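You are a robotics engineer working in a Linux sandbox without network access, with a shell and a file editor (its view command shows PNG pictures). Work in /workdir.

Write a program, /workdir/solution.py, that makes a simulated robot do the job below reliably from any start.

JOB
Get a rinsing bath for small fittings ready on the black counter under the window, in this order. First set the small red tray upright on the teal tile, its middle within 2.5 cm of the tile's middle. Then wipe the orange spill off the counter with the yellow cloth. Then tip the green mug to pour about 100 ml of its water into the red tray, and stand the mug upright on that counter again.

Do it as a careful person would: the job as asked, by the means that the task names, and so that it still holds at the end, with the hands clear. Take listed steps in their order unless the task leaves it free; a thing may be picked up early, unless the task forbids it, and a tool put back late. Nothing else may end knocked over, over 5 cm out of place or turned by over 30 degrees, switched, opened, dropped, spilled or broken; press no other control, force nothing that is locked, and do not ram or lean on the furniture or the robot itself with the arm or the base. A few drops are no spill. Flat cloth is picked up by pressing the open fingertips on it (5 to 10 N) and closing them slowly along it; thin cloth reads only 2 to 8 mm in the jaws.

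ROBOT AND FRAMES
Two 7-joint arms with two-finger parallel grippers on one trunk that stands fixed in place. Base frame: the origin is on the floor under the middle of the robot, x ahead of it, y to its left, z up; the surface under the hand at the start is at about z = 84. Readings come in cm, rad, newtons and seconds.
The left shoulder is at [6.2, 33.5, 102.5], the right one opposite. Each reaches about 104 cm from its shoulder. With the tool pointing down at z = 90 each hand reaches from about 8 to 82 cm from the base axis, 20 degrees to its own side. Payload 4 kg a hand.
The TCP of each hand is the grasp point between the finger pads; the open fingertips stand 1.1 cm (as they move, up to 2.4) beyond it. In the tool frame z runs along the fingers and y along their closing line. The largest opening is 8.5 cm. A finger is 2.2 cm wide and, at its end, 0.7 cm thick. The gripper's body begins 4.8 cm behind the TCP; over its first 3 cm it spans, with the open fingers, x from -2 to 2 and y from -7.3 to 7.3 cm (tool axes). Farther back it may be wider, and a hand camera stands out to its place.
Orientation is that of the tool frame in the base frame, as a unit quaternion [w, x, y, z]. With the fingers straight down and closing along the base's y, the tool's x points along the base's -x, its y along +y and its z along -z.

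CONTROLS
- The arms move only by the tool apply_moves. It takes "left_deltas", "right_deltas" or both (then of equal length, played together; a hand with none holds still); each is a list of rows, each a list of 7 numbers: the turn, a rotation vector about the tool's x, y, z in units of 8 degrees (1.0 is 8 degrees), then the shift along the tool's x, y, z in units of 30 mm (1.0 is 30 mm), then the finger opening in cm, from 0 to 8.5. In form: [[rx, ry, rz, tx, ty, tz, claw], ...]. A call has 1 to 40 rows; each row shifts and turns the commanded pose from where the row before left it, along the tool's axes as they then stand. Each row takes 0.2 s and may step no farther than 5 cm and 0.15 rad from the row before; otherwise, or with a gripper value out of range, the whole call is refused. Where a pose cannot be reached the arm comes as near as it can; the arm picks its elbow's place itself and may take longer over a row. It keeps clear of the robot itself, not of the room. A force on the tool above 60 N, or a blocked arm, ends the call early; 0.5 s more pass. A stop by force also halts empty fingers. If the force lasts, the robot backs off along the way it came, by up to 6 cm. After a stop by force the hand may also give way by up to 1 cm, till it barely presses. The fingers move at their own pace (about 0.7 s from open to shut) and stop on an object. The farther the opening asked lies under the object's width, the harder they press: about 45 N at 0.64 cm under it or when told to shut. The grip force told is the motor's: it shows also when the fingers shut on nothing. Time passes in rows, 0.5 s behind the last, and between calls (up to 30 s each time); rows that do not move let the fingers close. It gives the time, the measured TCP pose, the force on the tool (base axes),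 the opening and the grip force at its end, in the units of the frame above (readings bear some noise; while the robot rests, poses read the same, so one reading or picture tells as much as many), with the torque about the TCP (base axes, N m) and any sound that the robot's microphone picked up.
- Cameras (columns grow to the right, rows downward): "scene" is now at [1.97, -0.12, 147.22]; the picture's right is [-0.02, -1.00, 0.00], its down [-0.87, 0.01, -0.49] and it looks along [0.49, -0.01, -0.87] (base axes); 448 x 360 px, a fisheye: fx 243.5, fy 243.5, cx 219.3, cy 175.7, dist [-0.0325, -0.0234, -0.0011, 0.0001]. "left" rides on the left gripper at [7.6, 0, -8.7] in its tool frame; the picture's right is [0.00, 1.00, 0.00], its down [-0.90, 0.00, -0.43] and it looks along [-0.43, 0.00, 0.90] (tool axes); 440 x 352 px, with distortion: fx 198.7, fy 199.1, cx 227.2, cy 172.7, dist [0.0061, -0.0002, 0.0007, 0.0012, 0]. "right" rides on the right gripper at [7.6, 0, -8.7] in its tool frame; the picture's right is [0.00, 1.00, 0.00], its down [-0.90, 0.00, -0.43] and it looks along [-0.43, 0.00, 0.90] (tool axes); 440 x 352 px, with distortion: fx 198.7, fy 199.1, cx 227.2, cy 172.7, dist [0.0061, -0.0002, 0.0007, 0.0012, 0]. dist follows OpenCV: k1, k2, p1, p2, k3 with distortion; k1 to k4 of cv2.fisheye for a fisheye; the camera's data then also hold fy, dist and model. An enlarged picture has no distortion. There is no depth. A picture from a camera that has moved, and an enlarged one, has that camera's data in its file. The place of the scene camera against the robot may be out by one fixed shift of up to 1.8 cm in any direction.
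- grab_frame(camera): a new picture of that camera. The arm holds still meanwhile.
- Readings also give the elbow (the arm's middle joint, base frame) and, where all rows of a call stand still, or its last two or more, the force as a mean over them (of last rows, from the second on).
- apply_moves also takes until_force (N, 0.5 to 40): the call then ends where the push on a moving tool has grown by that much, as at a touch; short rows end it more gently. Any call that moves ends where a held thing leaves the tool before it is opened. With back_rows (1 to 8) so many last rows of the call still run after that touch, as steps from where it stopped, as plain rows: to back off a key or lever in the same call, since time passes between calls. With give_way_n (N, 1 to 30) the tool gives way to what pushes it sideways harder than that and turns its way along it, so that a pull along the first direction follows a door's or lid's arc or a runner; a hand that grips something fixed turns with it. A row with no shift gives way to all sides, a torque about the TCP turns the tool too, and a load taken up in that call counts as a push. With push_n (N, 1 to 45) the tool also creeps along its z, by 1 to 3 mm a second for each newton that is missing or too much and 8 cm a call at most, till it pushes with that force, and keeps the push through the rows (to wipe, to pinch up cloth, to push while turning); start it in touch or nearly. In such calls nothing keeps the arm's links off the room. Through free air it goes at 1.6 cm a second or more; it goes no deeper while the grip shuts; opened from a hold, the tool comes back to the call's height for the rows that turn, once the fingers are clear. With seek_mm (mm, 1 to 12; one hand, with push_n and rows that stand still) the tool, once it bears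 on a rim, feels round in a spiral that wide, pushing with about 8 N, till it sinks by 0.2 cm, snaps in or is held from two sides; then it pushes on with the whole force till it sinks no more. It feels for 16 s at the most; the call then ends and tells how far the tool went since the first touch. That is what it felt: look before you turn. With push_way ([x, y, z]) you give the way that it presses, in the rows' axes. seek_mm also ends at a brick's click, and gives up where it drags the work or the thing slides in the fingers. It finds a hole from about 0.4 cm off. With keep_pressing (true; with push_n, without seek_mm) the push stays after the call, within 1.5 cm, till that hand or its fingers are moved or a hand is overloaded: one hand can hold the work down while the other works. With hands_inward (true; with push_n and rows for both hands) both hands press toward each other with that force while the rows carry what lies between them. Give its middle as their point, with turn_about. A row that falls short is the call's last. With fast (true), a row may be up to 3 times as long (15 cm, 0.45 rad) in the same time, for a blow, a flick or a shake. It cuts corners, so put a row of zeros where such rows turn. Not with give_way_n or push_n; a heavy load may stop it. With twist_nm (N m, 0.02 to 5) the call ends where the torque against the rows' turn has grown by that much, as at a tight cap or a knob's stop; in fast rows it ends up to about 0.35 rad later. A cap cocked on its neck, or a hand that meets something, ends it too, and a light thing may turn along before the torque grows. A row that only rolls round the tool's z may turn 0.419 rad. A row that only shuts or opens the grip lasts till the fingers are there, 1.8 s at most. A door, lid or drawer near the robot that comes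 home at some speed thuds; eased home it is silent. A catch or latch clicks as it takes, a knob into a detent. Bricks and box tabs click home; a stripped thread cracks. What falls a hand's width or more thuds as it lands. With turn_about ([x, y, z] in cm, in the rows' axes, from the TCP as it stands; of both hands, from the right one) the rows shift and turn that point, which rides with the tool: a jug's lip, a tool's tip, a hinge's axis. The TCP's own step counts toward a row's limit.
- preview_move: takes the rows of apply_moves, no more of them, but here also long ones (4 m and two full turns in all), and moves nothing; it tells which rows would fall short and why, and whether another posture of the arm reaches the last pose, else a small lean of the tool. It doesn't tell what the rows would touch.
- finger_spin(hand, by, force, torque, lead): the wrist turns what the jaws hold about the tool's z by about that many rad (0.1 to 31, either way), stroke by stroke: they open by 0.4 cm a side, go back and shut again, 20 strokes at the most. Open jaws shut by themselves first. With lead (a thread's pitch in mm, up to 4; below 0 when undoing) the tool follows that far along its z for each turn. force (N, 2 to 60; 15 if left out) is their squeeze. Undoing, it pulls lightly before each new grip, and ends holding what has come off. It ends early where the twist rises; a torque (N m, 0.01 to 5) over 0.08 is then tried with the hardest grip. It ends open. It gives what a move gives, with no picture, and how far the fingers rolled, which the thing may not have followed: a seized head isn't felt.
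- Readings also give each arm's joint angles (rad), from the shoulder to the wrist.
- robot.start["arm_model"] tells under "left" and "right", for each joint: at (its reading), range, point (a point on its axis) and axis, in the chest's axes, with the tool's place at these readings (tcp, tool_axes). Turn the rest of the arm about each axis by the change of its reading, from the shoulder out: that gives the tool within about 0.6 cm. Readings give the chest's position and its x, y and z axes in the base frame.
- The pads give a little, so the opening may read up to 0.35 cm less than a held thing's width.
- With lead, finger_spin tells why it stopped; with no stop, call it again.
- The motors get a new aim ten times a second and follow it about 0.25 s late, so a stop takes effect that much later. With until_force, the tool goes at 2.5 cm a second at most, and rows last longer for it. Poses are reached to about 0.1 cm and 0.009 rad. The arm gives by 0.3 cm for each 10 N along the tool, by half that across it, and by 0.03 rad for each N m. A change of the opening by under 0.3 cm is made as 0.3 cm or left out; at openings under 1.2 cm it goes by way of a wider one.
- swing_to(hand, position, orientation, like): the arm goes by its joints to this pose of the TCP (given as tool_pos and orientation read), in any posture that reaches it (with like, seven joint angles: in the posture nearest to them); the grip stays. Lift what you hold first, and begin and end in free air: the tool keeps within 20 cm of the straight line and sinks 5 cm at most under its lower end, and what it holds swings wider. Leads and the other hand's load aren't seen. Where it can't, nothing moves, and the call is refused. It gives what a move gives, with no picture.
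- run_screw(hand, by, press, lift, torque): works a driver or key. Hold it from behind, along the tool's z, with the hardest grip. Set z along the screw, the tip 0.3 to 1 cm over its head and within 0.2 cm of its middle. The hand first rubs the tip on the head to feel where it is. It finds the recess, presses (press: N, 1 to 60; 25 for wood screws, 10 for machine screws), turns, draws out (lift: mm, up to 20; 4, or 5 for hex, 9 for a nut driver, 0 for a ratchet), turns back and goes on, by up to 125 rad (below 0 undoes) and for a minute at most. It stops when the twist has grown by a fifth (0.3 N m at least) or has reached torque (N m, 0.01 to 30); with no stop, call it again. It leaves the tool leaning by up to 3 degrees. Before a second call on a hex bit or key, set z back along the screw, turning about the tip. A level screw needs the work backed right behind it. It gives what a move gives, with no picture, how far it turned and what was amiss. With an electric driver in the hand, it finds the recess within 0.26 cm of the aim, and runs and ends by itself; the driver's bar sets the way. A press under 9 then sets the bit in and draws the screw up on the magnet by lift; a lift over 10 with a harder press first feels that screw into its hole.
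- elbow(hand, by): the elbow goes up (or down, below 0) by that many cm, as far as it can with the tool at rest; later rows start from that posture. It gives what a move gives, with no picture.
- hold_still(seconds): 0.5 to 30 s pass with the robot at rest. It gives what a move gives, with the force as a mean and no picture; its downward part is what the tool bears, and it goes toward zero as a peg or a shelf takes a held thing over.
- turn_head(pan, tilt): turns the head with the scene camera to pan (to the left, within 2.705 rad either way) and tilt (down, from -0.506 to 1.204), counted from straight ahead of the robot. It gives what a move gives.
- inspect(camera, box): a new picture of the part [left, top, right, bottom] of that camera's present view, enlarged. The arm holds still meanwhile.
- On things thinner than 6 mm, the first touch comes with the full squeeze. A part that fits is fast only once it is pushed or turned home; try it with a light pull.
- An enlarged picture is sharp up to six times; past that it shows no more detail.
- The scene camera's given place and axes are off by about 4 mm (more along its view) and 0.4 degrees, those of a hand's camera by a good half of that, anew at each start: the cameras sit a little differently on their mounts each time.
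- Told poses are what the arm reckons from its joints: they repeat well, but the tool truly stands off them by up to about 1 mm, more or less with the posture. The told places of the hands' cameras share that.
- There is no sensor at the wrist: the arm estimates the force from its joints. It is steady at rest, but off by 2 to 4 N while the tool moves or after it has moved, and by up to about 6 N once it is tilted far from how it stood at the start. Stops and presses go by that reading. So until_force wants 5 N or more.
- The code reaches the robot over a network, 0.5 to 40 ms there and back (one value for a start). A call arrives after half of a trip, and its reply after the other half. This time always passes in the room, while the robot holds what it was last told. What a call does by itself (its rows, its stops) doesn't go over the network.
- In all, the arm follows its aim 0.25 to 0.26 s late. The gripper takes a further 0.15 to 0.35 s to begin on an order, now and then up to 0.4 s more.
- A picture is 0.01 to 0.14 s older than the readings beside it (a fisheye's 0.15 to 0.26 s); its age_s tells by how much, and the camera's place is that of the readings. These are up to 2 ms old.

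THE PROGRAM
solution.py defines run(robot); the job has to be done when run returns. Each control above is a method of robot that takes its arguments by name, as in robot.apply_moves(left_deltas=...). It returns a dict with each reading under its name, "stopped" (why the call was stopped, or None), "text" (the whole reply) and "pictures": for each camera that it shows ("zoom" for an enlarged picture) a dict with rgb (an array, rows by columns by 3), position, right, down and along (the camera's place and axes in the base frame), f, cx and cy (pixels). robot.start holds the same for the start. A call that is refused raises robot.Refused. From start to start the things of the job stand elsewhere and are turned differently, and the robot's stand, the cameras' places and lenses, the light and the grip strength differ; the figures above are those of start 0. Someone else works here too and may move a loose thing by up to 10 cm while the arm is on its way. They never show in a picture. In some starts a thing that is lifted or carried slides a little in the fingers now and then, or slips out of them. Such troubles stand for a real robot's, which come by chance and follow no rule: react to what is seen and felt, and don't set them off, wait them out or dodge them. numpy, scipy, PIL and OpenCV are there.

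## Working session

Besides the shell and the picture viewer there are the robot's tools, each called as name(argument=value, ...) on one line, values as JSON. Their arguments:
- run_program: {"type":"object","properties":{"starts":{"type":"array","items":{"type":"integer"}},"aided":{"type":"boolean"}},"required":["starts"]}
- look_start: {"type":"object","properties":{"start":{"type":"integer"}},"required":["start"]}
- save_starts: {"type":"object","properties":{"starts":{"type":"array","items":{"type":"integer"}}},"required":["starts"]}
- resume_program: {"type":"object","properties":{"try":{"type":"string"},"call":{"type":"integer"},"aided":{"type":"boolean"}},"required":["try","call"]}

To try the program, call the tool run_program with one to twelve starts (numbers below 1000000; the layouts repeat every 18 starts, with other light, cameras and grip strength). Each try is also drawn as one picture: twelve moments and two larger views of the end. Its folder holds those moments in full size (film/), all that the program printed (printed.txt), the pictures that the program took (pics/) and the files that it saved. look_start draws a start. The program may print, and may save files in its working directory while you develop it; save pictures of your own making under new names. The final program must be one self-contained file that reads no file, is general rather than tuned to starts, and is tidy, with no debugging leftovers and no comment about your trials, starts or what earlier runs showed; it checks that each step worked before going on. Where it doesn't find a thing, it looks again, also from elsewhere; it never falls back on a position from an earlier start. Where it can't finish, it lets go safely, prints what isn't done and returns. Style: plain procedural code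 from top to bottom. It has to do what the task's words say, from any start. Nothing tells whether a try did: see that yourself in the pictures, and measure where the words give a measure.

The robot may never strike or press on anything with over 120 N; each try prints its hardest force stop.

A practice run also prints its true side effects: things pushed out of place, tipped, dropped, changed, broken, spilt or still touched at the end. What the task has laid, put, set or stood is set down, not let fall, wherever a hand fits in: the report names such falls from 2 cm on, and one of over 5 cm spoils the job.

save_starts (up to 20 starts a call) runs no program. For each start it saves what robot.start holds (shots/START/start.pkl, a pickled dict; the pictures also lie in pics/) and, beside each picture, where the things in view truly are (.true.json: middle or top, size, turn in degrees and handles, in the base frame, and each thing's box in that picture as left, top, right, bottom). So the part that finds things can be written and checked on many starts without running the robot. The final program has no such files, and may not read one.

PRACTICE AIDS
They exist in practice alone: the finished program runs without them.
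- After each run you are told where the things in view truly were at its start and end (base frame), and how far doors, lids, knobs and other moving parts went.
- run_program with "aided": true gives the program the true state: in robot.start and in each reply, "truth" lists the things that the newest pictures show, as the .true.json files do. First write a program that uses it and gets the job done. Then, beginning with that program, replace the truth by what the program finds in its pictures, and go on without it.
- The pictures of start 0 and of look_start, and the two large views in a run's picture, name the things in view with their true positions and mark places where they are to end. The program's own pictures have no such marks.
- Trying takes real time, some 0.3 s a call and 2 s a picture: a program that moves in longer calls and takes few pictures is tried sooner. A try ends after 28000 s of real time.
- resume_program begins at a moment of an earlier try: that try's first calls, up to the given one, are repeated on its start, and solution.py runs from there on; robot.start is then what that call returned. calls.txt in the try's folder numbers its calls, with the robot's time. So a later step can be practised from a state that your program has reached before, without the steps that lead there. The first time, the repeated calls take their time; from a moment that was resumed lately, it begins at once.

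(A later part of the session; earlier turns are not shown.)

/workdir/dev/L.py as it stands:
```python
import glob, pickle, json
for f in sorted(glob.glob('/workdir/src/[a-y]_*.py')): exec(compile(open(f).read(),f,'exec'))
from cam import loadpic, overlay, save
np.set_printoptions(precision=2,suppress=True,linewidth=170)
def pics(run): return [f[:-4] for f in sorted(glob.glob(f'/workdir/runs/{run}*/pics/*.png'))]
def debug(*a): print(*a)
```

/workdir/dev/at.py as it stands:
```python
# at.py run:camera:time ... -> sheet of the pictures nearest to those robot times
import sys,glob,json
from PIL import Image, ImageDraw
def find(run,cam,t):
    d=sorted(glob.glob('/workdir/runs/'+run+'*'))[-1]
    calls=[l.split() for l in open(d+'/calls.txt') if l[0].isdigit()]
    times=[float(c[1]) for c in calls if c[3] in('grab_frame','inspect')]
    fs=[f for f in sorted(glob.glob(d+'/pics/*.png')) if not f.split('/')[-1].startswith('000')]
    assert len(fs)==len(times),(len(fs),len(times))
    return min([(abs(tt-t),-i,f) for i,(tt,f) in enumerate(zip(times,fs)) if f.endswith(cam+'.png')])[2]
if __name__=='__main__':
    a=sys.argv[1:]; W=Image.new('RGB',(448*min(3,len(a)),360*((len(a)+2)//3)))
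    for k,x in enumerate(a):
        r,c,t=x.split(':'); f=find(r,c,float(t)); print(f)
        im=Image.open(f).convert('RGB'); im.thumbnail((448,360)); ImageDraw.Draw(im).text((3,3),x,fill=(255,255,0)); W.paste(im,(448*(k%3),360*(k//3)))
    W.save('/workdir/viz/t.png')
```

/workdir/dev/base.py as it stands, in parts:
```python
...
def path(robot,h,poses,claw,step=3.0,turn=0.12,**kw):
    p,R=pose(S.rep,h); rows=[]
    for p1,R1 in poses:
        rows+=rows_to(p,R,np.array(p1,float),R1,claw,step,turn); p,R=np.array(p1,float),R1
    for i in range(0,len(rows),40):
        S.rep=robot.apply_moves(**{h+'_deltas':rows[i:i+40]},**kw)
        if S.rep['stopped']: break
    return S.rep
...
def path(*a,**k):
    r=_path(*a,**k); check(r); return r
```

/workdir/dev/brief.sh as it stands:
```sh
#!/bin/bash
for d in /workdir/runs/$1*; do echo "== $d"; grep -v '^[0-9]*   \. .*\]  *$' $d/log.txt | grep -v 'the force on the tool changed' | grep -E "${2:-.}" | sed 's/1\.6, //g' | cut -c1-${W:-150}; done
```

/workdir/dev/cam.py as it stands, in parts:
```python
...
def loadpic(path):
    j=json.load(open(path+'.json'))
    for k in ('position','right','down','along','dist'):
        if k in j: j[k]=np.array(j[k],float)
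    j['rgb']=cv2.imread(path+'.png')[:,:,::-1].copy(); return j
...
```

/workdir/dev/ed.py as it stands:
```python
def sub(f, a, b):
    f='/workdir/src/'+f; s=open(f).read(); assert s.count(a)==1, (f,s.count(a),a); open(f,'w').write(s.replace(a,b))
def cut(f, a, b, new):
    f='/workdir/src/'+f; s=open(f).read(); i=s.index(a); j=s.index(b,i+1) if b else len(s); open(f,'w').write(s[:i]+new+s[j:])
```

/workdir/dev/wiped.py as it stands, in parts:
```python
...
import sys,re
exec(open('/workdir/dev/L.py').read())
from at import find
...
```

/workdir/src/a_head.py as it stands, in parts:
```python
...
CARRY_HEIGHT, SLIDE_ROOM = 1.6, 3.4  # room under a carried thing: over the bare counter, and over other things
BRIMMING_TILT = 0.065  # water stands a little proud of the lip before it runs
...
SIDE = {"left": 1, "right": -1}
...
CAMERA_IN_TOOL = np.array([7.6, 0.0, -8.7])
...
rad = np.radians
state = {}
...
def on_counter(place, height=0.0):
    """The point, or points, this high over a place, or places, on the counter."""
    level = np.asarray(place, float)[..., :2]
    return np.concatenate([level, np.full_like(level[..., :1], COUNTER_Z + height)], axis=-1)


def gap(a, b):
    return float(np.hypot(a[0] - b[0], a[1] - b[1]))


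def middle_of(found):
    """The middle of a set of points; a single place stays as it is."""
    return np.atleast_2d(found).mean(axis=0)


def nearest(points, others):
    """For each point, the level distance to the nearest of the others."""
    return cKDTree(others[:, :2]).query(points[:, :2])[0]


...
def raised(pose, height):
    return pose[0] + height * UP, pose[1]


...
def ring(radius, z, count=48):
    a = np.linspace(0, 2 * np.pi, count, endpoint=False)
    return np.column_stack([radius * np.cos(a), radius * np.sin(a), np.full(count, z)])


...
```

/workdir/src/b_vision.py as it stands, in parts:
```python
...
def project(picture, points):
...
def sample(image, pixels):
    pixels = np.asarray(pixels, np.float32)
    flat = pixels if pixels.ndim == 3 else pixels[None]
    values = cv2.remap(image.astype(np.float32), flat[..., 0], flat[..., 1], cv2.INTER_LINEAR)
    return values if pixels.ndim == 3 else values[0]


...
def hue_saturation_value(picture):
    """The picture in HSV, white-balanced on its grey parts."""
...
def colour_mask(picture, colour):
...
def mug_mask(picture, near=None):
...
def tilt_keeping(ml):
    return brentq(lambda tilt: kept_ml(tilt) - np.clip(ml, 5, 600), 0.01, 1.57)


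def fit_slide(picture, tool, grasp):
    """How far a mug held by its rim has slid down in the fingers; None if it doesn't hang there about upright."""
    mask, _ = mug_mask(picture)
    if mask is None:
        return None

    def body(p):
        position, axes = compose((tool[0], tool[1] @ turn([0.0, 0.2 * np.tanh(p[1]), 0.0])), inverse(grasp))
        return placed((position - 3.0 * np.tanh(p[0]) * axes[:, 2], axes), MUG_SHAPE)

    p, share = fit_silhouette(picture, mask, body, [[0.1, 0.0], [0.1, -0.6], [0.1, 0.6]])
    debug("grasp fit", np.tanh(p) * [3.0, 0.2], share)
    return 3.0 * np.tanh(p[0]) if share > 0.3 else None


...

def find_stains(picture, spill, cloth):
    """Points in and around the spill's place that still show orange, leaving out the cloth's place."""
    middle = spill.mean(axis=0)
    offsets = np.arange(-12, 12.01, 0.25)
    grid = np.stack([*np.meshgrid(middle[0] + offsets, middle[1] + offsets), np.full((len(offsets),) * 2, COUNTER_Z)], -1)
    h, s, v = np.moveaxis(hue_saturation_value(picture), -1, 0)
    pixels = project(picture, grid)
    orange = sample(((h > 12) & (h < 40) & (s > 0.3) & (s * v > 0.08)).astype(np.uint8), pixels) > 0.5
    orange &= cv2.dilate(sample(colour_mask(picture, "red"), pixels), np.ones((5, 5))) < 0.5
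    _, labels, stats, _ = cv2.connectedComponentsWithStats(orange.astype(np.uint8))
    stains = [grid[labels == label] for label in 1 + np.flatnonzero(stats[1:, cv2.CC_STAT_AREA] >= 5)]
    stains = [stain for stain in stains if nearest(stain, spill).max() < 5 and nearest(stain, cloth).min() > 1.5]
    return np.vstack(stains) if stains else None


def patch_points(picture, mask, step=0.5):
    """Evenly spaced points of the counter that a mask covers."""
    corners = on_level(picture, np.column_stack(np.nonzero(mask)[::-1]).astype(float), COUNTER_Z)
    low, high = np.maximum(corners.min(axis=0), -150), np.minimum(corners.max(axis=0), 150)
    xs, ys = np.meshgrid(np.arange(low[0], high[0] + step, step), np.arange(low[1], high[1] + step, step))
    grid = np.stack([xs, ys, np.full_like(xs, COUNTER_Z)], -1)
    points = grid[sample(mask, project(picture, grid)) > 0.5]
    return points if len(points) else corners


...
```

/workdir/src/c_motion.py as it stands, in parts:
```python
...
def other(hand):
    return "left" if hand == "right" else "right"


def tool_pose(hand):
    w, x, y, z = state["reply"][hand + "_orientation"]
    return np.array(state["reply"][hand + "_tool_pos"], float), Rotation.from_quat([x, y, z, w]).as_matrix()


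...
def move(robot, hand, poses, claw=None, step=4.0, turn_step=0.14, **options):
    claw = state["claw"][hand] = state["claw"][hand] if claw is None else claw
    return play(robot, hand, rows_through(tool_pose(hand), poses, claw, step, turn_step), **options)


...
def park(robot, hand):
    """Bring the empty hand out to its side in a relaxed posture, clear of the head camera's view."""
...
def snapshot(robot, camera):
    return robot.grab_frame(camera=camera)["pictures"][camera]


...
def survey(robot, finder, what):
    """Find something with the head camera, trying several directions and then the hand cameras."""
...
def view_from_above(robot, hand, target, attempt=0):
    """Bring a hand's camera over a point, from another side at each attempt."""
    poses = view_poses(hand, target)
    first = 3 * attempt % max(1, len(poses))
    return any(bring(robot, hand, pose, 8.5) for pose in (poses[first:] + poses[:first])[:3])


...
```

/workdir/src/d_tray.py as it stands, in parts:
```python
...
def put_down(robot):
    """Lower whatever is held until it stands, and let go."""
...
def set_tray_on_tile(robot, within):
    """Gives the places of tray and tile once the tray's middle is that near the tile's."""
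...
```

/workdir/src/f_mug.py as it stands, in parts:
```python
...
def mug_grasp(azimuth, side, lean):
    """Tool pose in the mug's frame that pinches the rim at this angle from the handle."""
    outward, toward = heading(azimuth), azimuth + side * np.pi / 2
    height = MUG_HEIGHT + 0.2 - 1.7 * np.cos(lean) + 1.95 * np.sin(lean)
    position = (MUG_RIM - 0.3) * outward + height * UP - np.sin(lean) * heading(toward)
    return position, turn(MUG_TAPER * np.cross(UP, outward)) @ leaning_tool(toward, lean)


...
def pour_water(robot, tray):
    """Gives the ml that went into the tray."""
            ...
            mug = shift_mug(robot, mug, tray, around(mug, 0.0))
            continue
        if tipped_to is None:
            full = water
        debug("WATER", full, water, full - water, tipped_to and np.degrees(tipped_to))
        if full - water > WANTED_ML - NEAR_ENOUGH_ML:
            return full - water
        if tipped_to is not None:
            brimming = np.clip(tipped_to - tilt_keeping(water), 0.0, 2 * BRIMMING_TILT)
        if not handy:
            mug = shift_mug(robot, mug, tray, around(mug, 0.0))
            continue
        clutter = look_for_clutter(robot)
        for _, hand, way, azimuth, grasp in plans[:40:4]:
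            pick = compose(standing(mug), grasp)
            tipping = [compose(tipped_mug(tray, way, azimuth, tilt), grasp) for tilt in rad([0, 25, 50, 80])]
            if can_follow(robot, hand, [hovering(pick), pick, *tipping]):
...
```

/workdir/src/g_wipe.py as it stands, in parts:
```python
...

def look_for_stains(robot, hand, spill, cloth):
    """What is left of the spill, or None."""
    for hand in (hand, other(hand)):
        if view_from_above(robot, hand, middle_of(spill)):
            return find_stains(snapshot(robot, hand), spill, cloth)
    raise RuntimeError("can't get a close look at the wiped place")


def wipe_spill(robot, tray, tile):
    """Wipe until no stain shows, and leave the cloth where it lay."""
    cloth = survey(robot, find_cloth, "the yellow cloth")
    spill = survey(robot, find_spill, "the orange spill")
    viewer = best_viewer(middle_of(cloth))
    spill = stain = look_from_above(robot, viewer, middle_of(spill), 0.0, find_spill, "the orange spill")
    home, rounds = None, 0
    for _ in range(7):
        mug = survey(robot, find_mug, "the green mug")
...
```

View /workdir/viz/t.png

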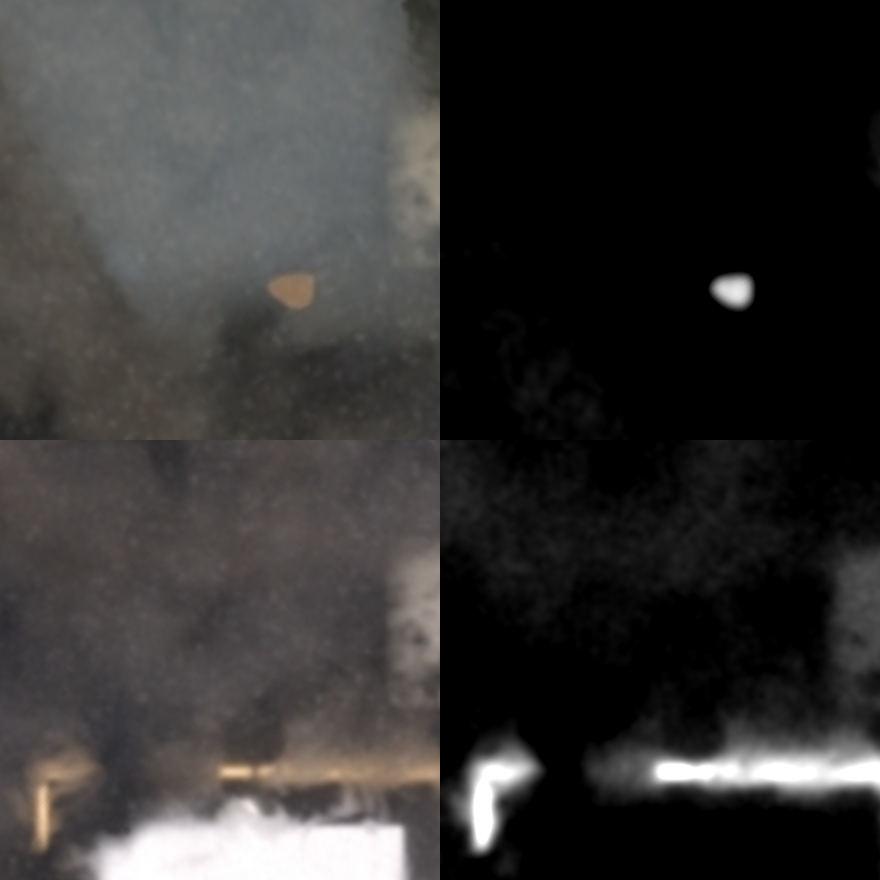

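```bash
cd /workdir && cat dev/ed.py dev/mk.sh && cat > /tmp/e1.py <<'E'
import sys; sys.path.insert(0,'/workdir/dev')
from ed import *
sub('b_vision','''    mask, _ = mug_mask(picture)
    if mask is None:
        return None

    def body(p):''','''    mask = cv2.morphologyEx(colour_mask(picture, "green"), cv2.MORPH_OPEN, np.ones((3, 3)))
    if mask.mean() < 0.02:
        return None

    def body(p):''')
cut('b_vision','def find_stains','def patch_points','''def find_stains(picture, spill, cloth):
    """Points in and around the spill's place that look more orange than the counter, leaving out other things."""
    middle = spill.mean(axis=0)
    offsets = np.arange(-12, 12.01, 0.25)
    grid = on_counter(np.stack(np.meshgrid(middle[0] + offsets, middle[1] + offsets), -1))
    pixels, hsv = project(picture, grid), hue_saturation_value(picture)
    rgb = sample(cv2.cvtColor(hsv, cv2.COLOR_HSV2RGB), pixels)
    warmth, hue = rgb[..., 0] - rgb[..., 2], cv2.cvtColor(rgb, cv2.COLOR_RGB2HSV)[..., 0]
    things = sample(colour_mask(picture, "red") | colour_mask(picture, "teal") | colour_mask(picture, "green"), pixels)
    orange = (warmth > np.median(warmth) + 0.06) & (hue > 10) & (hue < 45) & (cv2.dilate(things, np.ones((9, 9))) < 0.5)
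    points = grid[cv2.morphologyEx(orange.astype(np.uint8), cv2.MORPH_OPEN, np.ones((2, 2))) > 0]
    return points[(nearest(points, spill) < 2.0) & (nearest(points, cloth) > 2.0)]


''')
cut('g_wipe','def look_for_stains','def wipe_spill','''def look_for_stains(robot, hand, spill, cloth):
    """What is left of the spill, or None. A stain has to show from two places, unlike a lamp mirrored in the counter."""
    stain = None
    for aside in ([0.0, 0.0, 0.0], [-6.0, 6.0, 0.0]):
        hand = next((h for h in (hand, other(hand)) if view_from_above(robot, h, middle_of(spill) + aside)), None)
        if hand is None:
            raise RuntimeError("can't get a close look at the wiped place")
        seen = find_stains(snapshot(robot, hand), spill, cloth)
        debug("stain view", len(seen))
        stain = seen if stain is None else seen[nearest(seen, stain) < 0.5]
        if len(stain) < 5:
            return None
    return stain


''')
sub('f_mug','''            brimming = np.clip(tipped_to - tilt_keeping(water), 0.0, 2 * BRIMMING_TILT)''',
'''            brimming = (brimming + np.clip(tipped_to - tilt_keeping(water), 0.0, 3 * BRIMMING_TILT)) / 2''')
E
python3 /tmp/e1.py; cat > src/z_run.py <<'E'
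# ---------------------------------------------------------------- the job

def clear_hands(robot):
    """Put back what is still held, and take both hands away."""
    if state["held"]:
        hand, gripped_at = state["held"]
        height = max(tool_pose(hand)[0][2] - gripped_at[0][2], CARRY_HEIGHT)
        move(robot, hand, [raised(gripped_at, height)], step=2.0, turn_step=0.09)
        put_down(robot)
    for hand in SIDE:
        park(robot, hand)


def run(robot):
    state.update(reply=robot.start, wall=(0.0, 200.0), head=None, held=None, parked=set(), unwound=set(),
                 claw={hand: 8.5 for hand in SIDE})
    to_do = ["set the tray on the tile", "wipe up the spill", "pour the water", "check the tray's place"]
    try:
        state["wall"] = survey(robot, find_wall, "the back of the counter")
        debug("wall", state["wall"])
        tray, tile = set_tray_on_tile(robot, 1.2)
        to_do.pop(0)
        wipe_spill(robot, tray, tile)
        to_do.pop(0)
        tray, tile = set_tray_on_tile(robot, 2.0)
        poured = pour_water(robot, tray)
        to_do.pop(0)
        tray, tile = set_tray_on_tile(robot, 2.2)
        print(f"Done: the tray is {gap(tray, tile):.1f} cm off the tile's middle, the spill is gone, {poured:.0f} ml poured.")
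    except Exception as trouble:
        import traceback; debug(traceback.format_exc())
        print(f"Stopped: {trouble}. Not done: {'; '.join(to_do)}.")
    try:
        clear_hands(robot)
    except robot.Refused as refusal:
        print(f"The hands aren't clear: {refusal}")
E
cd dev; cat > t8.py <<'E'
exec(open('L.py').read())
import re
from at import find
state['wall']=(0,200)
p=loadpic(pics('004')[11]); sp=on_counter(np.array([46,20.3])+ring(1,0,300)[:,:2]*np.random.rand(300,1)*4.5)
r=find_stains(p,sp,np.array([[0,0,0.]])); print('faint spot',len(r),r.mean(0))
for f in '12/pics/091 14/pics/080 15/pics/133 17/pics/125 21/pics/086 24/pics/126 27/pics/134 28/pics/101 29/pics/118 4/pics/089 7/pics/084 8/pics/126'.split():
    d='/workdir/runs/015_start'+f.split('/')[0]
    l=[l for l in open(d+'/log.txt') if re.match(r'\d+ spill',l)][0]
    c=np.array([float(x) for x in re.search(r'\[(.*?)\]',l).group(1).split()])
    sp=on_counter(c[:2]+ring(1,0,600)[:,:2]*np.random.rand(600,1)**.5*4.8)
    r=find_stains(loadpic('/workdir/runs/015_start'+f+'_left'),sp,np.array([[0,0,0.]])); print(f,len(r),(r.mean(0)-c) if len(r) else '')
# held mug
g=mug_grasp(rad(50),1,0.0)
for n in ('320','323'):
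    p=loadpic(f'/workdir/runs/015_start24/pics/{n}_right')
    ax=np.column_stack([-0.9*p['down']-0.43*p['along'],p['right'],-0.43*p['down']+0.9*p['along']]); ax=Rotation.from_matrix(ax).as_matrix()
    print(fit_slide(p,(p['position']-ax@CAMERA_IN_TOOL,ax),g), colour_mask(p,'green').mean())
E
python3 t8.py
```

```text
def sub(f, a, b):
    f='/workdir/src/'+f; s=open(f).read(); assert s.count(a)==1, (f,s.count(a),a); open(f,'w').write(s.replace(a,b))
def cut(f, a, b, new):
    f='/workdir/src/'+f; s=open(f).read(); i=s.index(a); j=s.index(b,i+1) if b else len(s); open(f,'w').write(s[:i]+new+s[j:])
#!/bin/bash
cat /workdir/src/[a-z]_*.py $1 > /workdir/solution.py; python3 -m py_compile /workdir/solution.pyTraceback (most recent call last):
  File "/tmp/e1.py", line 3, in <module>
    sub('b_vision','''    mask, _ = mug_mask(picture)
    ~~~^^^^^^^^^^^^^^^^^^^^^^^^^^^^^^^^^^^^^^^^^^^^^^
        if mask is None:
        ^^^^^^^^^^^^^^^^
    ...<5 lines>...
    
    
        def body(p):''')
        ^^^^^^^^^^^^^^^^
  File "/workdir/dev/ed.py", line 2, in sub
    f='/workdir/src/'+f; s=open(f).read(); assert s.count(a)==1, (f,s.count(a),a); open(f,'w').write(s.replace(a,b))
                           ~~~~^^^
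FileNotFoundError: [Errno 2] No such file or directory: '/workdir/src/b_vision'
Traceback (most recent call last):
  File "/workdir/dev/t8.py", line 6, in <module>
    r=find_stains(p,sp,np.array([[0,0,0.]])); print('faint spot',len(r),r.mean(0))
                                                                 ~~~^^^
TypeError: object of type 'NoneType' has no len()
```

```bash
cd /workdir && sed -i "s/'b_vision'/'b_vision.py'/; s/'g_wipe'/'g_wipe.py'/; s/'f_mug'/'f_mug.py'/" /tmp/e1.py && python3 /tmp/e1.py && cd dev && python3 t8.py
```

```text
faint spot 51 [42.74 16.88 84.  ]
12/pics/091 63 [-5.33 -2.03  0.  ]
14/pics/080 18 [-5.46 -1.98  0.  ]
15/pics/133 82 [-5.04 -1.91  0.  ]
17/pics/125 67 [-5.5  -1.88  0.  ]
21/pics/086 101 [-5.3  -2.45  0.  ]
24/pics/126 88 [-5.22 -2.24  0.  ]
27/pics/134 124 [-5.12 -1.98  0.  ]
28/pics/101 41 [-5.11 -2.82  0.  ]
29/pics/118 17 [-5.37 -3.26  0.  ]
4/pics/089 39 [-5.51 -2.76  0.  ]
7/pics/084 58 [-5.58 -1.78  0.  ]
8/pics/126 101 [-5.1  -2.14  0.  ]
grasp fit [0.27 0.02] 0.7083333333333334
0.2701845819448928 0.12129390495867769
grasp fit [0.26 0.01] 0.7083333333333334
0.26122637607612503 0.12074509297520661
```

```bash
cd /workdir && python3 - <<'E'
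import sys; sys.path.insert(0,'/workdir/dev')
from ed import *
sub('g_wipe.py','([0.0, 0.0, 0.0], [-6.0, 6.0, 0.0])','([-5.0, 5.0, 0.0], [0.0, 0.0, 0.0])')
E
dev/mk.sh
```

```text
(no output)
```

run_program(starts=[24,36,37,38,39,41,42,45,46,47,49,52], aided=true)

```text
start 24: the program ran to its end; ended at 255 s after 200 calls; force stops 0; side effects: none; picture: runs/016_start24/film.png
truly, at the start (base frame, cm): tag tray middle [84.6, -25.8, 85.7], turned -90.0 degrees; wall tile middle [41.8, -37.4, 84.4], turned -119.0 degrees; polishing cloth middle [60.1, 29.9, 84.1], its own corners [[46.8, 43.5, 84.1], [46.4, 17.5, 84.1], [72.7, 16.7, 84.1], [73.1, 42.8, 84.1]], 100% lying open; mug middle [51.1, -10.2, 90.0], turned 61.0 degrees; window counter top [63.0, -20.0, 84.0], turned -90.0 degrees
truly, at the end (base frame, cm): tag tray middle [42.0, -37.3, 86.6], turned -75.0 degrees; wall tile middle [41.8, -37.4, 84.4], turned -119.0 degrees; polishing cloth middle [62.1, 29.5, 84.5], its own corners [[55.3, 45.6, 84.1], [52.6, 24.0, 84.0], [61.1, 15.3, 84.1], [78.0, 33.5, 84.1]], 75% lying open; mug middle [54.8, -29.1, 90.0], turned 51.0 degrees; window counter top [63.0, -20.0, 84.0], turned -90.0 degrees; counter cloth middle [60.1, -70.2, 84.1], its own corners [[46.8, -56.5, 84.1], [46.4, -82.5, 84.1], [72.7, -83.3, 84.1], [73.0, -57.2, 84.1]], 100% lying open
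Done: the tray is 0.3 cm off the tile's middle, the spill is gone, 102 ml poured.

start 36: the program ran to its end; ended at 247 s after 176 calls; force stops 0; side effects: none; picture: runs/016_start36/film.png
truly, at the start (base frame, cm): tag tray middle [71.0, -39.8, 85.7], turned -90.0 degrees; wall tile middle [55.0, -20.1, 84.4], turned 170.0 degrees; polishing cloth middle [70.1, 24.9, 84.1], its own corners [[56.8, 38.5, 84.1], [56.4, 12.5, 84.1], [82.7, 11.8, 84.1], [83.1, 37.8, 84.1]], 100% lying open; mug middle [97.2, -0.2, 90.0], turned -40.0 degrees; window counter top [73.0, -25.0, 84.0], turned -90.0 degrees
truly, at the end (base frame, cm): tag tray middle [55.1, -19.6, 86.6], turned -60.0 degrees; wall tile middle [55.0, -20.1, 84.4], turned 170.0 degrees; polishing cloth middle [68.6, 24.4, 84.7], its own corners [[58.9, 37.1, 84.1], [61.3, 20.0, 84.0], [80.6, 14.7, 84.1], [75.6, 38.3, 84.1]], 69% lying open; mug middle [54.5, 0.2, 90.0], turned 7.0 degrees; window counter top [73.0, -25.0, 84.0], turned -90.0 degrees
truly, parts that move: third window base cupboard door turns from 0 (shut) to 92 (open) degrees: 0 at the start, 0 to 0 on the way, 0 at the end
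Done: the tray is 0.5 cm off the tile's middle, the spill is gone, 110 ml poured.

start 37: the program ran to its end; ended at 251 s after 187 calls; force stops 0; side effects: none; picture: runs/016_start37/film.png
truly, at the start (base frame, cm): tag tray middle [74.2, -42.3, 85.7], turned -90.0 degrees; wall tile middle [45.6, -19.0, 84.4], turned 123.0 degrees; polishing cloth middle [60.1, 29.9, 84.1], its own corners [[46.8, 43.5, 84.1], [46.4, 17.5, 84.1], [72.7, 16.8, 84.1], [73.1, 42.8, 84.1]], 100% lying open; mug middle [85.5, 1.0, 90.0], turned 130.0 degrees; window counter top [63.0, -20.0, 84.0], turned -90.0 degrees
truly, at the end (base frame, cm): tag tray middle [45.7, -18.9, 86.6], turned -60.0 degrees; wall tile middle [45.6, -19.0, 84.4], turned 123.0 degrees; polishing cloth middle [59.6, 29.9, 84.7], its own corners [[46.0, 40.2, 84.1], [49.9, 25.4, 84.1], [71.5, 18.8, 84.1], [68.3, 41.5, 84.1]], 66% lying open; mug middle [52.9, 2.0, 90.0], turned 161.0 degrees; window counter top [63.0, -20.0, 84.0], turned -90.0 degrees; counter cloth middle [60.1, -70.1, 84.1], its own corners [[46.8, -56.5, 84.1], [46.4, -82.5, 84.1], [72.7, -83.2, 84.1], [73.0, -57.2, 84.1]], 100% lying open
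truly, parts that move: third window base cupboard door turns from 0 (shut) to 92 (open) degrees: 0 at the start, 0 to 0 on the way, 0 at the end
Done: the tray is 0.3 cm off the tile's middle, the spill is gone, 117 ml poured.

start 38: the program ran to its end; ended at 270 s after 188 calls; force stops 0; side effects: none; picture: runs/016_start38/film.png
truly, at the start (base frame, cm): tag tray middle [82.8, -24.9, 85.7], turned -90.0 degrees; wall tile middle [65.1, -25.0, 84.4], turned 73.0 degrees; polishing cloth middle [70.1, 24.8, 84.1], its own corners [[56.8, 38.5, 84.1], [56.4, 12.5, 84.1], [82.7, 11.7, 84.1], [83.1, 37.8, 84.1]], 100% lying open; mug middle [77.7, 2.7, 90.0], turned 32.0 degrees; window counter top [73.0, -25.0, 84.0], turned -90.0 degrees
truly, at the end (base frame, cm): tag tray middle [65.2, -25.1, 86.6], turned -90.0 degrees; wall tile middle [65.1, -25.0, 84.4], turned 73.0 degrees; polishing cloth middle [70.4, 25.0, 84.5], its own corners [[58.2, 37.8, 84.1], [64.8, 14.4, 84.0], [74.4, 16.7, 84.1], [82.6, 34.6, 84.1]], 67% lying open; mug middle [54.8, -5.7, 90.0], turned -1.0 degrees; window counter top [73.0, -25.0, 84.0], turned -90.0 degrees
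Done: the tray is 0.2 cm off the tile's middle, the spill is gone, 93 ml poured.

start 39: the program ran to its end; ended at 199 s after 149 calls; force stops 0; side effects: none; picture: runs/016_start39/film.png
truly, at the start (base frame, cm): tag tray middle [75.6, -34.4, 85.7], turned -90.0 degrees; wall tile middle [34.9, -31.8, 84.4], turned 136.0 degrees; polishing cloth middle [50.1, 39.9, 84.1], its own corners [[36.8, 53.5, 84.1], [36.4, 27.5, 84.1], [62.7, 26.7, 84.1], [63.1, 52.8, 84.1]], 100% lying open; mug middle [68.5, 1.5, 90.0], turned 50.0 degrees; window counter top [53.0, -10.0, 84.0], turned -90.0 degrees; counter cloth middle [50.1, -60.1, 84.1], its own corners [[36.8, -46.5, 84.1], [36.4, -72.5, 84.1], [62.7, -73.3, 84.1], [63.0, -47.2, 84.1]], 100% lying open
truly, at the end (base frame, cm): tag tray middle [35.1, -31.8, 86.6], turned -60.0 degrees; wall tile middle [34.9, -31.8, 84.4], turned 136.0 degrees; polishing cloth middle [50.0, 39.9, 84.6], its own corners [[33.4, 47.3, 84.3], [41.5, 35.8, 84.0], [62.0, 27.7, 84.1], [59.1, 53.0, 84.1]], 74% lying open; mug middle [46.4, -17.6, 90.0], turned 37.0 degrees; window counter top [53.0, -10.0, 84.0], turned -90.0 degrees; counter cloth middle [50.1, -60.1, 84.1], its own corners [[36.8, -46.5, 84.1], [36.4, -72.5, 84.1], [62.7, -73.3, 84.1], [63.0, -47.2, 84.1]], 100% lying open
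truly, parts that move: third window base cupboard door turns from 0 (shut) to 92 (open) degrees: 0 at the start, 0 to 0 on the way, 0 at the end
Done: the tray is 0.4 cm off the tile's middle, the spill is gone, 93 ml poured.

start 41: the program ran to its end; ended at 215 s after 158 calls; force stops 0; side effects: none; picture: runs/016_start41/film.png
truly, at the start (base frame, cm): tag tray middle [61.6, -55.8, 85.7], turned -90.0 degrees; wall tile middle [56.1, -32.7, 84.4], turned 41.0 degrees; polishing cloth middle [70.1, 19.8, 84.1], its own corners [[56.8, 33.5, 84.1], [56.4, 7.5, 84.1], [82.7, 6.7, 84.1], [83.1, 32.8, 84.1]], 100% lying open; mug middle [96.4, -12.9, 90.0], turned 145.0 degrees; window counter top [73.0, -30.0, 84.0], turned -90.0 degrees
truly, at the end (base frame, cm): tag tray middle [56.2, -32.6, 86.6], turned -105.0 degrees; wall tile middle [56.1, -32.7, 84.4], turned 41.0 degrees; polishing cloth middle [70.8, 20.2, 84.5], its own corners [[57.5, 31.7, 84.1], [62.5, 15.1, 84.0], [81.6, 7.0, 84.1], [80.8, 32.0, 84.1]], 70% lying open; mug middle [59.1, -13.1, 90.0], turned 147.0 degrees; window counter top [73.0, -30.0, 84.0], turned -90.0 degrees
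truly, parts that move: third window base cupboard door turns from 0 (shut) to 92 (open) degrees: 0 at the start, 0 to 0 on the way, 0 at the end
Done: the tray is 0.1 cm off the tile's middle, the spill is gone, 98 ml poured.

start 42: the program ran to its end; ended at 233 s after 176 calls; force stops 0; side effects: none; picture: runs/016_start42/film.png
truly, at the start (base frame, cm): tag tray middle [84.6, -25.8, 85.7], turned -90.0 degrees; wall tile middle [41.8, -37.4, 84.4], turned -119.0 degrees; polishing cloth middle [60.1, 29.9, 84.1], its own corners [[46.8, 43.5, 84.1], [46.4, 17.5, 84.1], [72.7, 16.7, 84.1], [73.1, 42.8, 84.1]], 100% lying open; mug middle [51.1, -10.2, 90.0], turned 61.0 degrees; window counter top [63.0, -20.0, 84.0], turned -90.0 degrees
truly, at the end (base frame, cm): tag tray middle [41.9, -37.2, 86.6], turned -60.0 degrees; wall tile middle [41.8, -37.4, 84.4], turned -119.0 degrees; polishing cloth middle [59.1, 30.9, 84.5], its own corners [[41.9, 37.1, 84.1], [51.5, 22.6, 84.0], [73.7, 22.8, 84.1], [66.9, 45.0, 84.1]], 76% lying open; mug middle [59.0, -22.5, 90.0], turned 57.0 degrees; window counter top [63.0, -20.0, 84.0], turned -90.0 degrees; counter cloth middle [60.1, -70.2, 84.1], its own corners [[46.8, -56.5, 84.1], [46.4, -82.5, 84.1], [72.7, -83.3, 84.1], [73.0, -57.2, 84.1]], 100% lying open
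truly, parts that move: third window base cupboard door turns from 0 (shut) to 92 (open) degrees: 0 at the start, 0 to 0 on the way, 0 at the end
Done: the tray is 0.1 cm off the tile's middle, the spill is gone, 108 ml poured.

start 45: the program ran to its end; ended at 200 s after 144 calls; force stops 0; side effects: none; picture: runs/016_start45/film.png
truly, at the start (base frame, cm): tag tray middle [82.1, -28.4, 85.7], turned -90.0 degrees; wall tile middle [49.3, -48.2, 84.4], turned 131.0 degrees; polishing cloth middle [60.1, 24.9, 84.1], its own corners [[46.8, 38.5, 84.1], [46.4, 12.5, 84.1], [72.7, 11.7, 84.1], [73.1, 37.8, 84.1]], 100% lying open; mug middle [80.6, -14.0, 90.0], turned -9.0 degrees; window counter top [63.0, -25.0, 84.0], turned -90.0 degrees
truly, at the end (base frame, cm): tag tray middle [49.8, -48.2, 86.6], turned -90.0 degrees; wall tile middle [49.3, -48.2, 84.4], turned 131.0 degrees; polishing cloth middle [61.4, 25.1, 84.4], its own corners [[49.9, 39.0, 84.1], [51.8, 18.3, 84.0], [69.4, 10.2, 84.5], [74.4, 35.1, 84.1]], 78% lying open; mug middle [63.7, -33.1, 90.0], turned -6.0 degrees; window counter top [63.0, -25.0, 84.0], turned -90.0 degrees; counter cloth middle [60.1, -75.2, 84.1], its own corners [[46.8, -61.5, 84.1], [46.4, -87.5, 84.1], [72.7, -88.3, 84.1], [73.0, -62.2, 84.1]], 100% lying open
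truly, parts that move: third window base cupboard door turns from 0 (shut) to 92 (open) degrees: 0 at the start, 0 to 0 on the way, 0 at the end
Done: the tray is 0.5 cm off the tile's middle, the spill is gone, 95 ml poured.

start 46: the program ran to its end; ended at 291 s after 205 calls; force stops 0; side effects: none; picture: runs/016_start46/film.png
truly, at the start (base frame, cm): tag tray middle [80.6, -33.7, 85.7], turned -90.0 degrees; wall tile middle [63.4, -8.5, 84.4], turned 95.0 degrees; polishing cloth middle [60.1, 24.9, 84.1], its own corners [[46.8, 38.5, 84.1], [46.4, 12.5, 84.1], [72.7, 11.7, 84.1], [73.1, 37.8, 84.1]], 100% lying open; mug middle [83.9, 21.5, 90.0], turned -174.0 degrees; window counter top [63.0, -25.0, 84.0], turned -90.0 degrees
truly, at the end (base frame, cm): tag tray middle [64.2, -9.4, 86.6], turned -72.0 degrees; wall tile middle [63.5, -9.0, 84.4], turned 97.0 degrees; polishing cloth middle [60.0, 23.3, 84.6], its own corners [[46.7, 35.4, 84.1], [52.4, 10.0, 84.1], [65.1, 10.4, 84.0], [68.7, 34.8, 84.1]], 74% lying open; mug middle [49.1, -0.7, 90.0], turned -179.0 degrees; window counter top [63.0, -25.0, 84.0], turned -90.0 degrees; counter cloth middle [60.1, -75.2, 84.1], its own corners [[46.8, -61.5, 84.1], [46.4, -87.5, 84.1], [72.7, -88.3, 84.1], [73.0, -62.2, 84.1]], 100% lying open
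Done: the tray is 1.1 cm off the tile's middle, the spill is gone, 99 ml poured.

start 47: the program ran to its end; ended at 459 s after 288 calls; force stops 0; side effects: none; picture: runs/016_start47/film.png
truly, at the start (base frame, cm): tag tray middle [74.8, -35.7, 85.7], turned -90.0 degrees; wall tile middle [37.5, 7.2, 84.4], turned -128.0 degrees; polishing cloth middle [50.1, 49.9, 84.1], its own corners [[36.8, 63.5, 84.1], [36.4, 37.5, 84.1], [62.7, 36.7, 84.1], [63.1, 62.8, 84.1]], 100% lying open; mug middle [57.6, 2.6, 90.0], turned -162.0 degrees; window counter top [53.0, 0.0, 84.0], turned -90.0 degrees; counter cloth middle [50.1, -50.1, 84.1], its own corners [[36.8, -36.5, 84.1], [36.4, -62.5, 84.1], [62.7, -63.3, 84.1], [63.0, -37.2, 84.1]], 100% lying open
truly, at the end (base frame, cm): tag tray middle [38.0, 6.9, 86.6], turned -60.0 degrees; wall tile middle [37.6, 7.1, 84.4], turned -129.0 degrees; polishing cloth middle [49.9, 49.4, 85.3], its own corners [[39.8, 57.7, 84.7], [39.6, 47.3, 84.0], [55.2, 51.6, 84.1], [59.3, 57.5, 84.1]], 38% lying open; mug middle [57.6, 2.6, 90.0], turned -162.0 degrees; window counter top [53.0, 0.0, 84.0], turned -90.0 degrees; counter cloth middle [50.1, -50.1, 84.1], its own corners [[36.8, -36.5, 84.1], [36.4, -62.5, 84.1], [62.7, -63.3, 84.1], [63.0, -37.2, 84.1]], 100% lying open
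truly, parts that move: third window base cupboard door turns from 0 (shut) to 92 (open) degrees: 0 at the start, 0 to 0 on the way, 0 at the end
Stopped: some of the spill is left. Not done: wipe up the spill; pour the water; check the tray's place.

start 49: the program ran to its end; ended at 213 s after 163 calls; force stops 0; side effects: none; picture: runs/016_start49/film.png
truly, at the start (base frame, cm): tag tray middle [70.8, -46.3, 85.7], turned -90.0 degrees; wall tile middle [50.0, -29.3, 84.4], turned -160.0 degrees; polishing cloth middle [65.1, 19.8, 84.1], its own corners [[51.8, 33.5, 84.1], [51.4, 7.5, 84.1], [77.7, 6.7, 84.1], [78.1, 32.8, 84.1]], 100% lying open; mug middle [92.5, -37.2, 90.0], turned 94.0 degrees; window counter top [68.0, -30.0, 84.0], turned -90.0 degrees
truly, at the end (base frame, cm): tag tray middle [50.0, -29.3, 86.6], turned -105.0 degrees; wall tile middle [50.0, -29.3, 84.4], turned -160.0 degrees; polishing cloth middle [64.5, 20.6, 84.4], its own corners [[49.5, 30.8, 85.6], [58.0, 13.6, 84.0], [76.2, 8.0, 84.1], [74.0, 33.1, 84.1]], 72% lying open; mug middle [62.8, -13.7, 90.0], turned 137.0 degrees; window counter top [68.0, -30.0, 84.0], turned -90.0 degrees
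Done: the tray is 0.9 cm off the tile's middle, the spill is gone, 100 ml poured.

start 52: the program ran to its end; ended at 221 s after 160 calls; force stops 0; side effects: none; picture: runs/016_start52/film.png
truly, at the start (base frame, cm): tag tray middle [69.1, -3.4, 85.7], turned -90.0 degrees; wall tile middle [70.3, -32.9, 84.4], turned -114.0 degrees; polishing cloth middle [65.1, 29.8, 84.1], its own corners [[51.8, 43.5, 84.1], [51.4, 17.5, 84.1], [77.7, 16.7, 84.1], [78.1, 42.8, 84.1]], 100% lying open; mug middle [88.9, -3.8, 90.0], turned 44.0 degrees; window counter top [68.0, -20.0, 84.0], turned -90.0 degrees
truly, at the end (base frame, cm): tag tray middle [70.3, -32.7, 86.6], turned -90.0 degrees; wall tile middle [70.3, -32.9, 84.4], turned -114.0 degrees; polishing cloth middle [65.0, 29.8, 84.5], its own corners [[48.7, 38.2, 84.7], [57.0, 22.6, 84.0], [77.1, 25.0, 84.1], [74.5, 42.0, 84.1]], 70% lying open; mug middle [58.3, -13.9, 90.0], turned 18.0 degrees; window counter top [68.0, -20.0, 84.0], turned -90.0 degrees
truly, parts that move: third window base cupboard door turns from 0 (shut) to 92 (open) degrees: 0 at the start, 0 to 0 on the way, 0 at the end
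Done: the tray is 0.1 cm off the tile's middle, the spill is gone, 99 ml poured.
```

```bash
cd /workdir; W=150 dev/brief.sh 016_start47 'spill|stain|wipe plan|cloth back|STOP'; W=140 dev/brief.sh 016_start37 'WATER|pour plan |shift plan|grasp fit|stays|true mug'; grep -h "stain view" runs/016*/log.txt | awk '{printf "%s ",$4}'; python3 dev/wiped.py 016 >/dev/null
```

```text
== /workdir/runs/016_start47
44   . right [63.22, -32.31, 90.1] F [0.3, -1.2, -1.2] w 0.00 19.90 q [-0.5, 0.7, -0.6, 1.7, 0.5, 0.6, -0.1] STOP stopped in row 11 (right hand): the 
103 spill [40.48 25.12 84.  ] 70.50 cloth [50.78 50.25 84.  ] 675.50 plans 192
103 wipe plan left [-5.85 -7.16  0.  ] [ 1.   -0.02  0.  ] [ 0. -0. -1.]
146 cloth back [1.16 0.34 0.  ] 489.50
148 stain view 95
150 stain view 23
150 stains (array([35.64, 20.88, 84.  ]), 1.4375)
162 spill [40.48 25.12 84.  ] 70.50 cloth [52.04 50.58 84.  ] 486.25 plans 192
162 wipe plan left [-2.65 -6.51  0.  ] [1.   0.06 0.  ] [ 0.  0. -1.]
198 cloth back [ 1.06 -0.36  0.  ] 394.50
200 stain view 102
201 stain view 28
201 stains (array([35.72, 20.69, 84.  ]), 1.75)
213 spill [40.48 25.12 84.  ] 70.50 cloth [51.94 49.94 84.  ] 390.75 plans 192
213 wipe plan left [-1.33 -4.53  0.  ] [1.   0.06 0.  ] [ 0.  0. -1.]
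251 cloth back [ 0.77 -0.68  0.  ] 310.50
253 stain view 117
254 stain view 21
254 stains (array([35.64, 20.74, 84.  ]), 1.3125)
265 spill [40.48 25.12 84.  ] 70.50 cloth [51.63 49.67 84.  ] 309.50 plans 192
265 wipe plan left [-3.37 -3.16  0.  ] [1.   0.06 0.  ] [ 0.  0. -1.]
298 cloth back [ 0.91 -1.46  0.  ] 283.00
300 stain view 91
301 stain view 34
301 stains (array([35.73, 20.91, 84.  ]), 2.125)
312 spill [40.48 25.12 84.  ] 70.50 cloth [51.86 48.92 84.  ] 285.00 plans 192
312 wipe plan left [ 4.54 -2.17  0.  ] [1.   0.07 0.  ] [ 0.  0. -1.]
347 cloth back [-2.04 -2.35  0.  ] 306.75
349 stain view 102
350 stain view 23
350 stains (array([35.66, 20.7 , 84.  ]), 1.4375)
361 spill [40.48 25.12 84.  ] 70.50 cloth [48.6  47.93 84.  ] 304.00 plans 192
361 wipe plan left [-4.79 -4.32  0.  ] [1.   0.06 0.  ] [ 0.  0. -1.]
403 cloth back [3.29 1.92 0.  ] 358.25
405 stain view 109
406 stain view 23
406 stains (array([35.66, 20.7 , 84.  ]), 1.4375)
418 spill [40.48 25.12 84.  ] 70.50 cloth [54.   52.15 84.  ] 358.25 plans 192
418 wipe plan left [-1.03 -2.69  0.  ] [1.   0.06 0.  ] [ 0.  0. -1.]
452 cloth back [0.42 0.52 0.  ] 247.00
454 stain view 95
456 stain view 29
456 stains (array([35.7 , 20.83, 84.  ]), 1.8125)
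    wipe_spill(robot, tray, tile)
  File "solution.py", line 1314, in wipe_spill
    raise RuntimeError("some of the spill is left" if stain is not None else "the cloth isn't back in its place")
RuntimeError: some of the spill is left
== /workdir/runs/016_start37
144    true mug [84.12  2.65 90.  ] 130.00 0 
149 shift plan left [ 0.27 -4.73 11.88] 34.17 [51.    3.   -0.45] [1.6]
158 grasp fit [ 0.04 -0.06] 0.67
158    true mug [84.03  2.87 90.1 ] 133.00 1 
160 grasp fit [ 0.02 -0.06] 0.67
160    true mug [84.03  2.67 91.9 ] 133.00 1 
162 grasp fit [ 0.04 -0.06] 0.62
162    true mug [74.13  2.85 91.6 ] 141.00 1 
164 grasp fit [ 0.14 -0.03] 0.50
164    true mug [62.68  2.94 91.6 ] 148.00 3 
166 grasp fit [ 0.13 -0.02] 0.54
166    true mug [51.04  3.07 91.8 ] 156.00 2 
173    true mug [51.05  2.81 90.  ] 155.00 0 
174 WATER 251.07 251.07 0.00 None
178 pour plan right [120.57 -40.     3.58]
188 grasp fit [ 0.7  -0.03] 0.54
188    true mug [50.67  2.7  90.  ] 161.00 0 
189 grasp fit [ 0.78 -0.03] 0.54
189    true mug [50.87  2.7  91.5 ] 161.00 0 
191 grasp fit [ 0.78 -0.05] 0.58
191    true mug [49.34 -6.57 97.9 ] 163.00 0 
193 grasp fit [ 0.77 -0.05] 0.58
193    true mug [ 47.63 -17.91  97.7 ] 164.00 1 
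194 grasp fit [ 0.68 -0.05] 0.58
194    true mug [ 47.11 -21.68  97.8 ] 166.00 0 
194 stays 1720 [-1.54 -0.49 -0.13  0.05]
198 stays 8943 [-3.31 -0.68 -0.13  0.47]
204    true mug [ 47.79 -23.81  96.2 ] -169.00 69 
211 grasp fit [ 0.71 -0.05] 0.58
211    true mug [ 47.01 -21.58  97.8 ] 166.00 0 
230    true mug [50.87  2.7  90.  ] 161.00 0 
232 WATER 251.07 134.09 116.99 69.03
0 0 0 0 0 0 0 0 0 0 95 23 102 28 117 21 91 34 102 23 109 23 95 29 0 0 
```

View /workdir/viz/t.png

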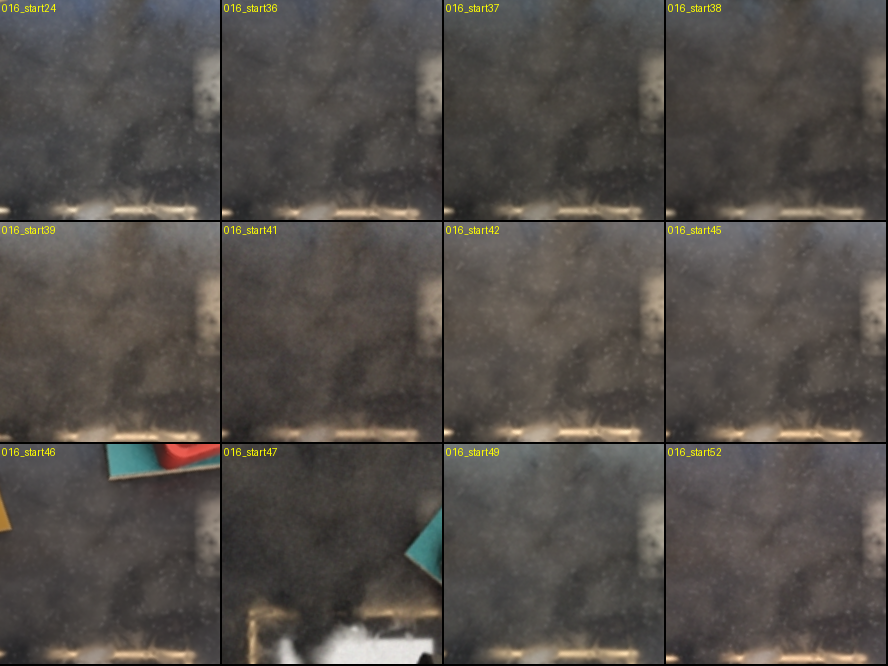

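```bash
cd /workdir/dev; python3 at.py 016_start47:left:148 016_start47:left:150 016_start47:left:100; python3 - <<'E'
exec(open('L.py').read())
from at import find
for t in (148,150): p=loadpic(find('016_start47','left',t)[:-4]); print(p['position'],p['along'])
for s in (24,39,46):
    l=[l for l in open(f'/workdir/runs/016_start{s}/log.txt') if 'stain view' in l or ' spill [' in l]
    p=loadpic(find(f'016_start{s}','left',float(l[-1].split()[0]))[:-4]); print(l[0][:30],p['position'],p['along'])
E
```

```text
/workdir/runs/016_start47/pics/115_left.png
/workdir/runs/016_start47/pics/118_left.png
/workdir/runs/016_start47/pics/086_left.png
[ 37.64  29.83 114.88] [-0.18  0.03 -0.98]
[ 37.45  25.93 114.98] [-0.02  0.   -1.  ]
84 spill [50.07  5.07 84.  ] 6 [ 42.56  11.62 114.95] [-0.02  0.01 -1.  ]
68 spill [39.91 14.99 84.  ] 6 [ 31.95  21.43 114.91] [-0.01  0.   -1.  ]
75 spill [50.08  0.02 84.  ] 6 [ 42.46   6.86 114.96] [-0.01  0.01 -1.  ]
```

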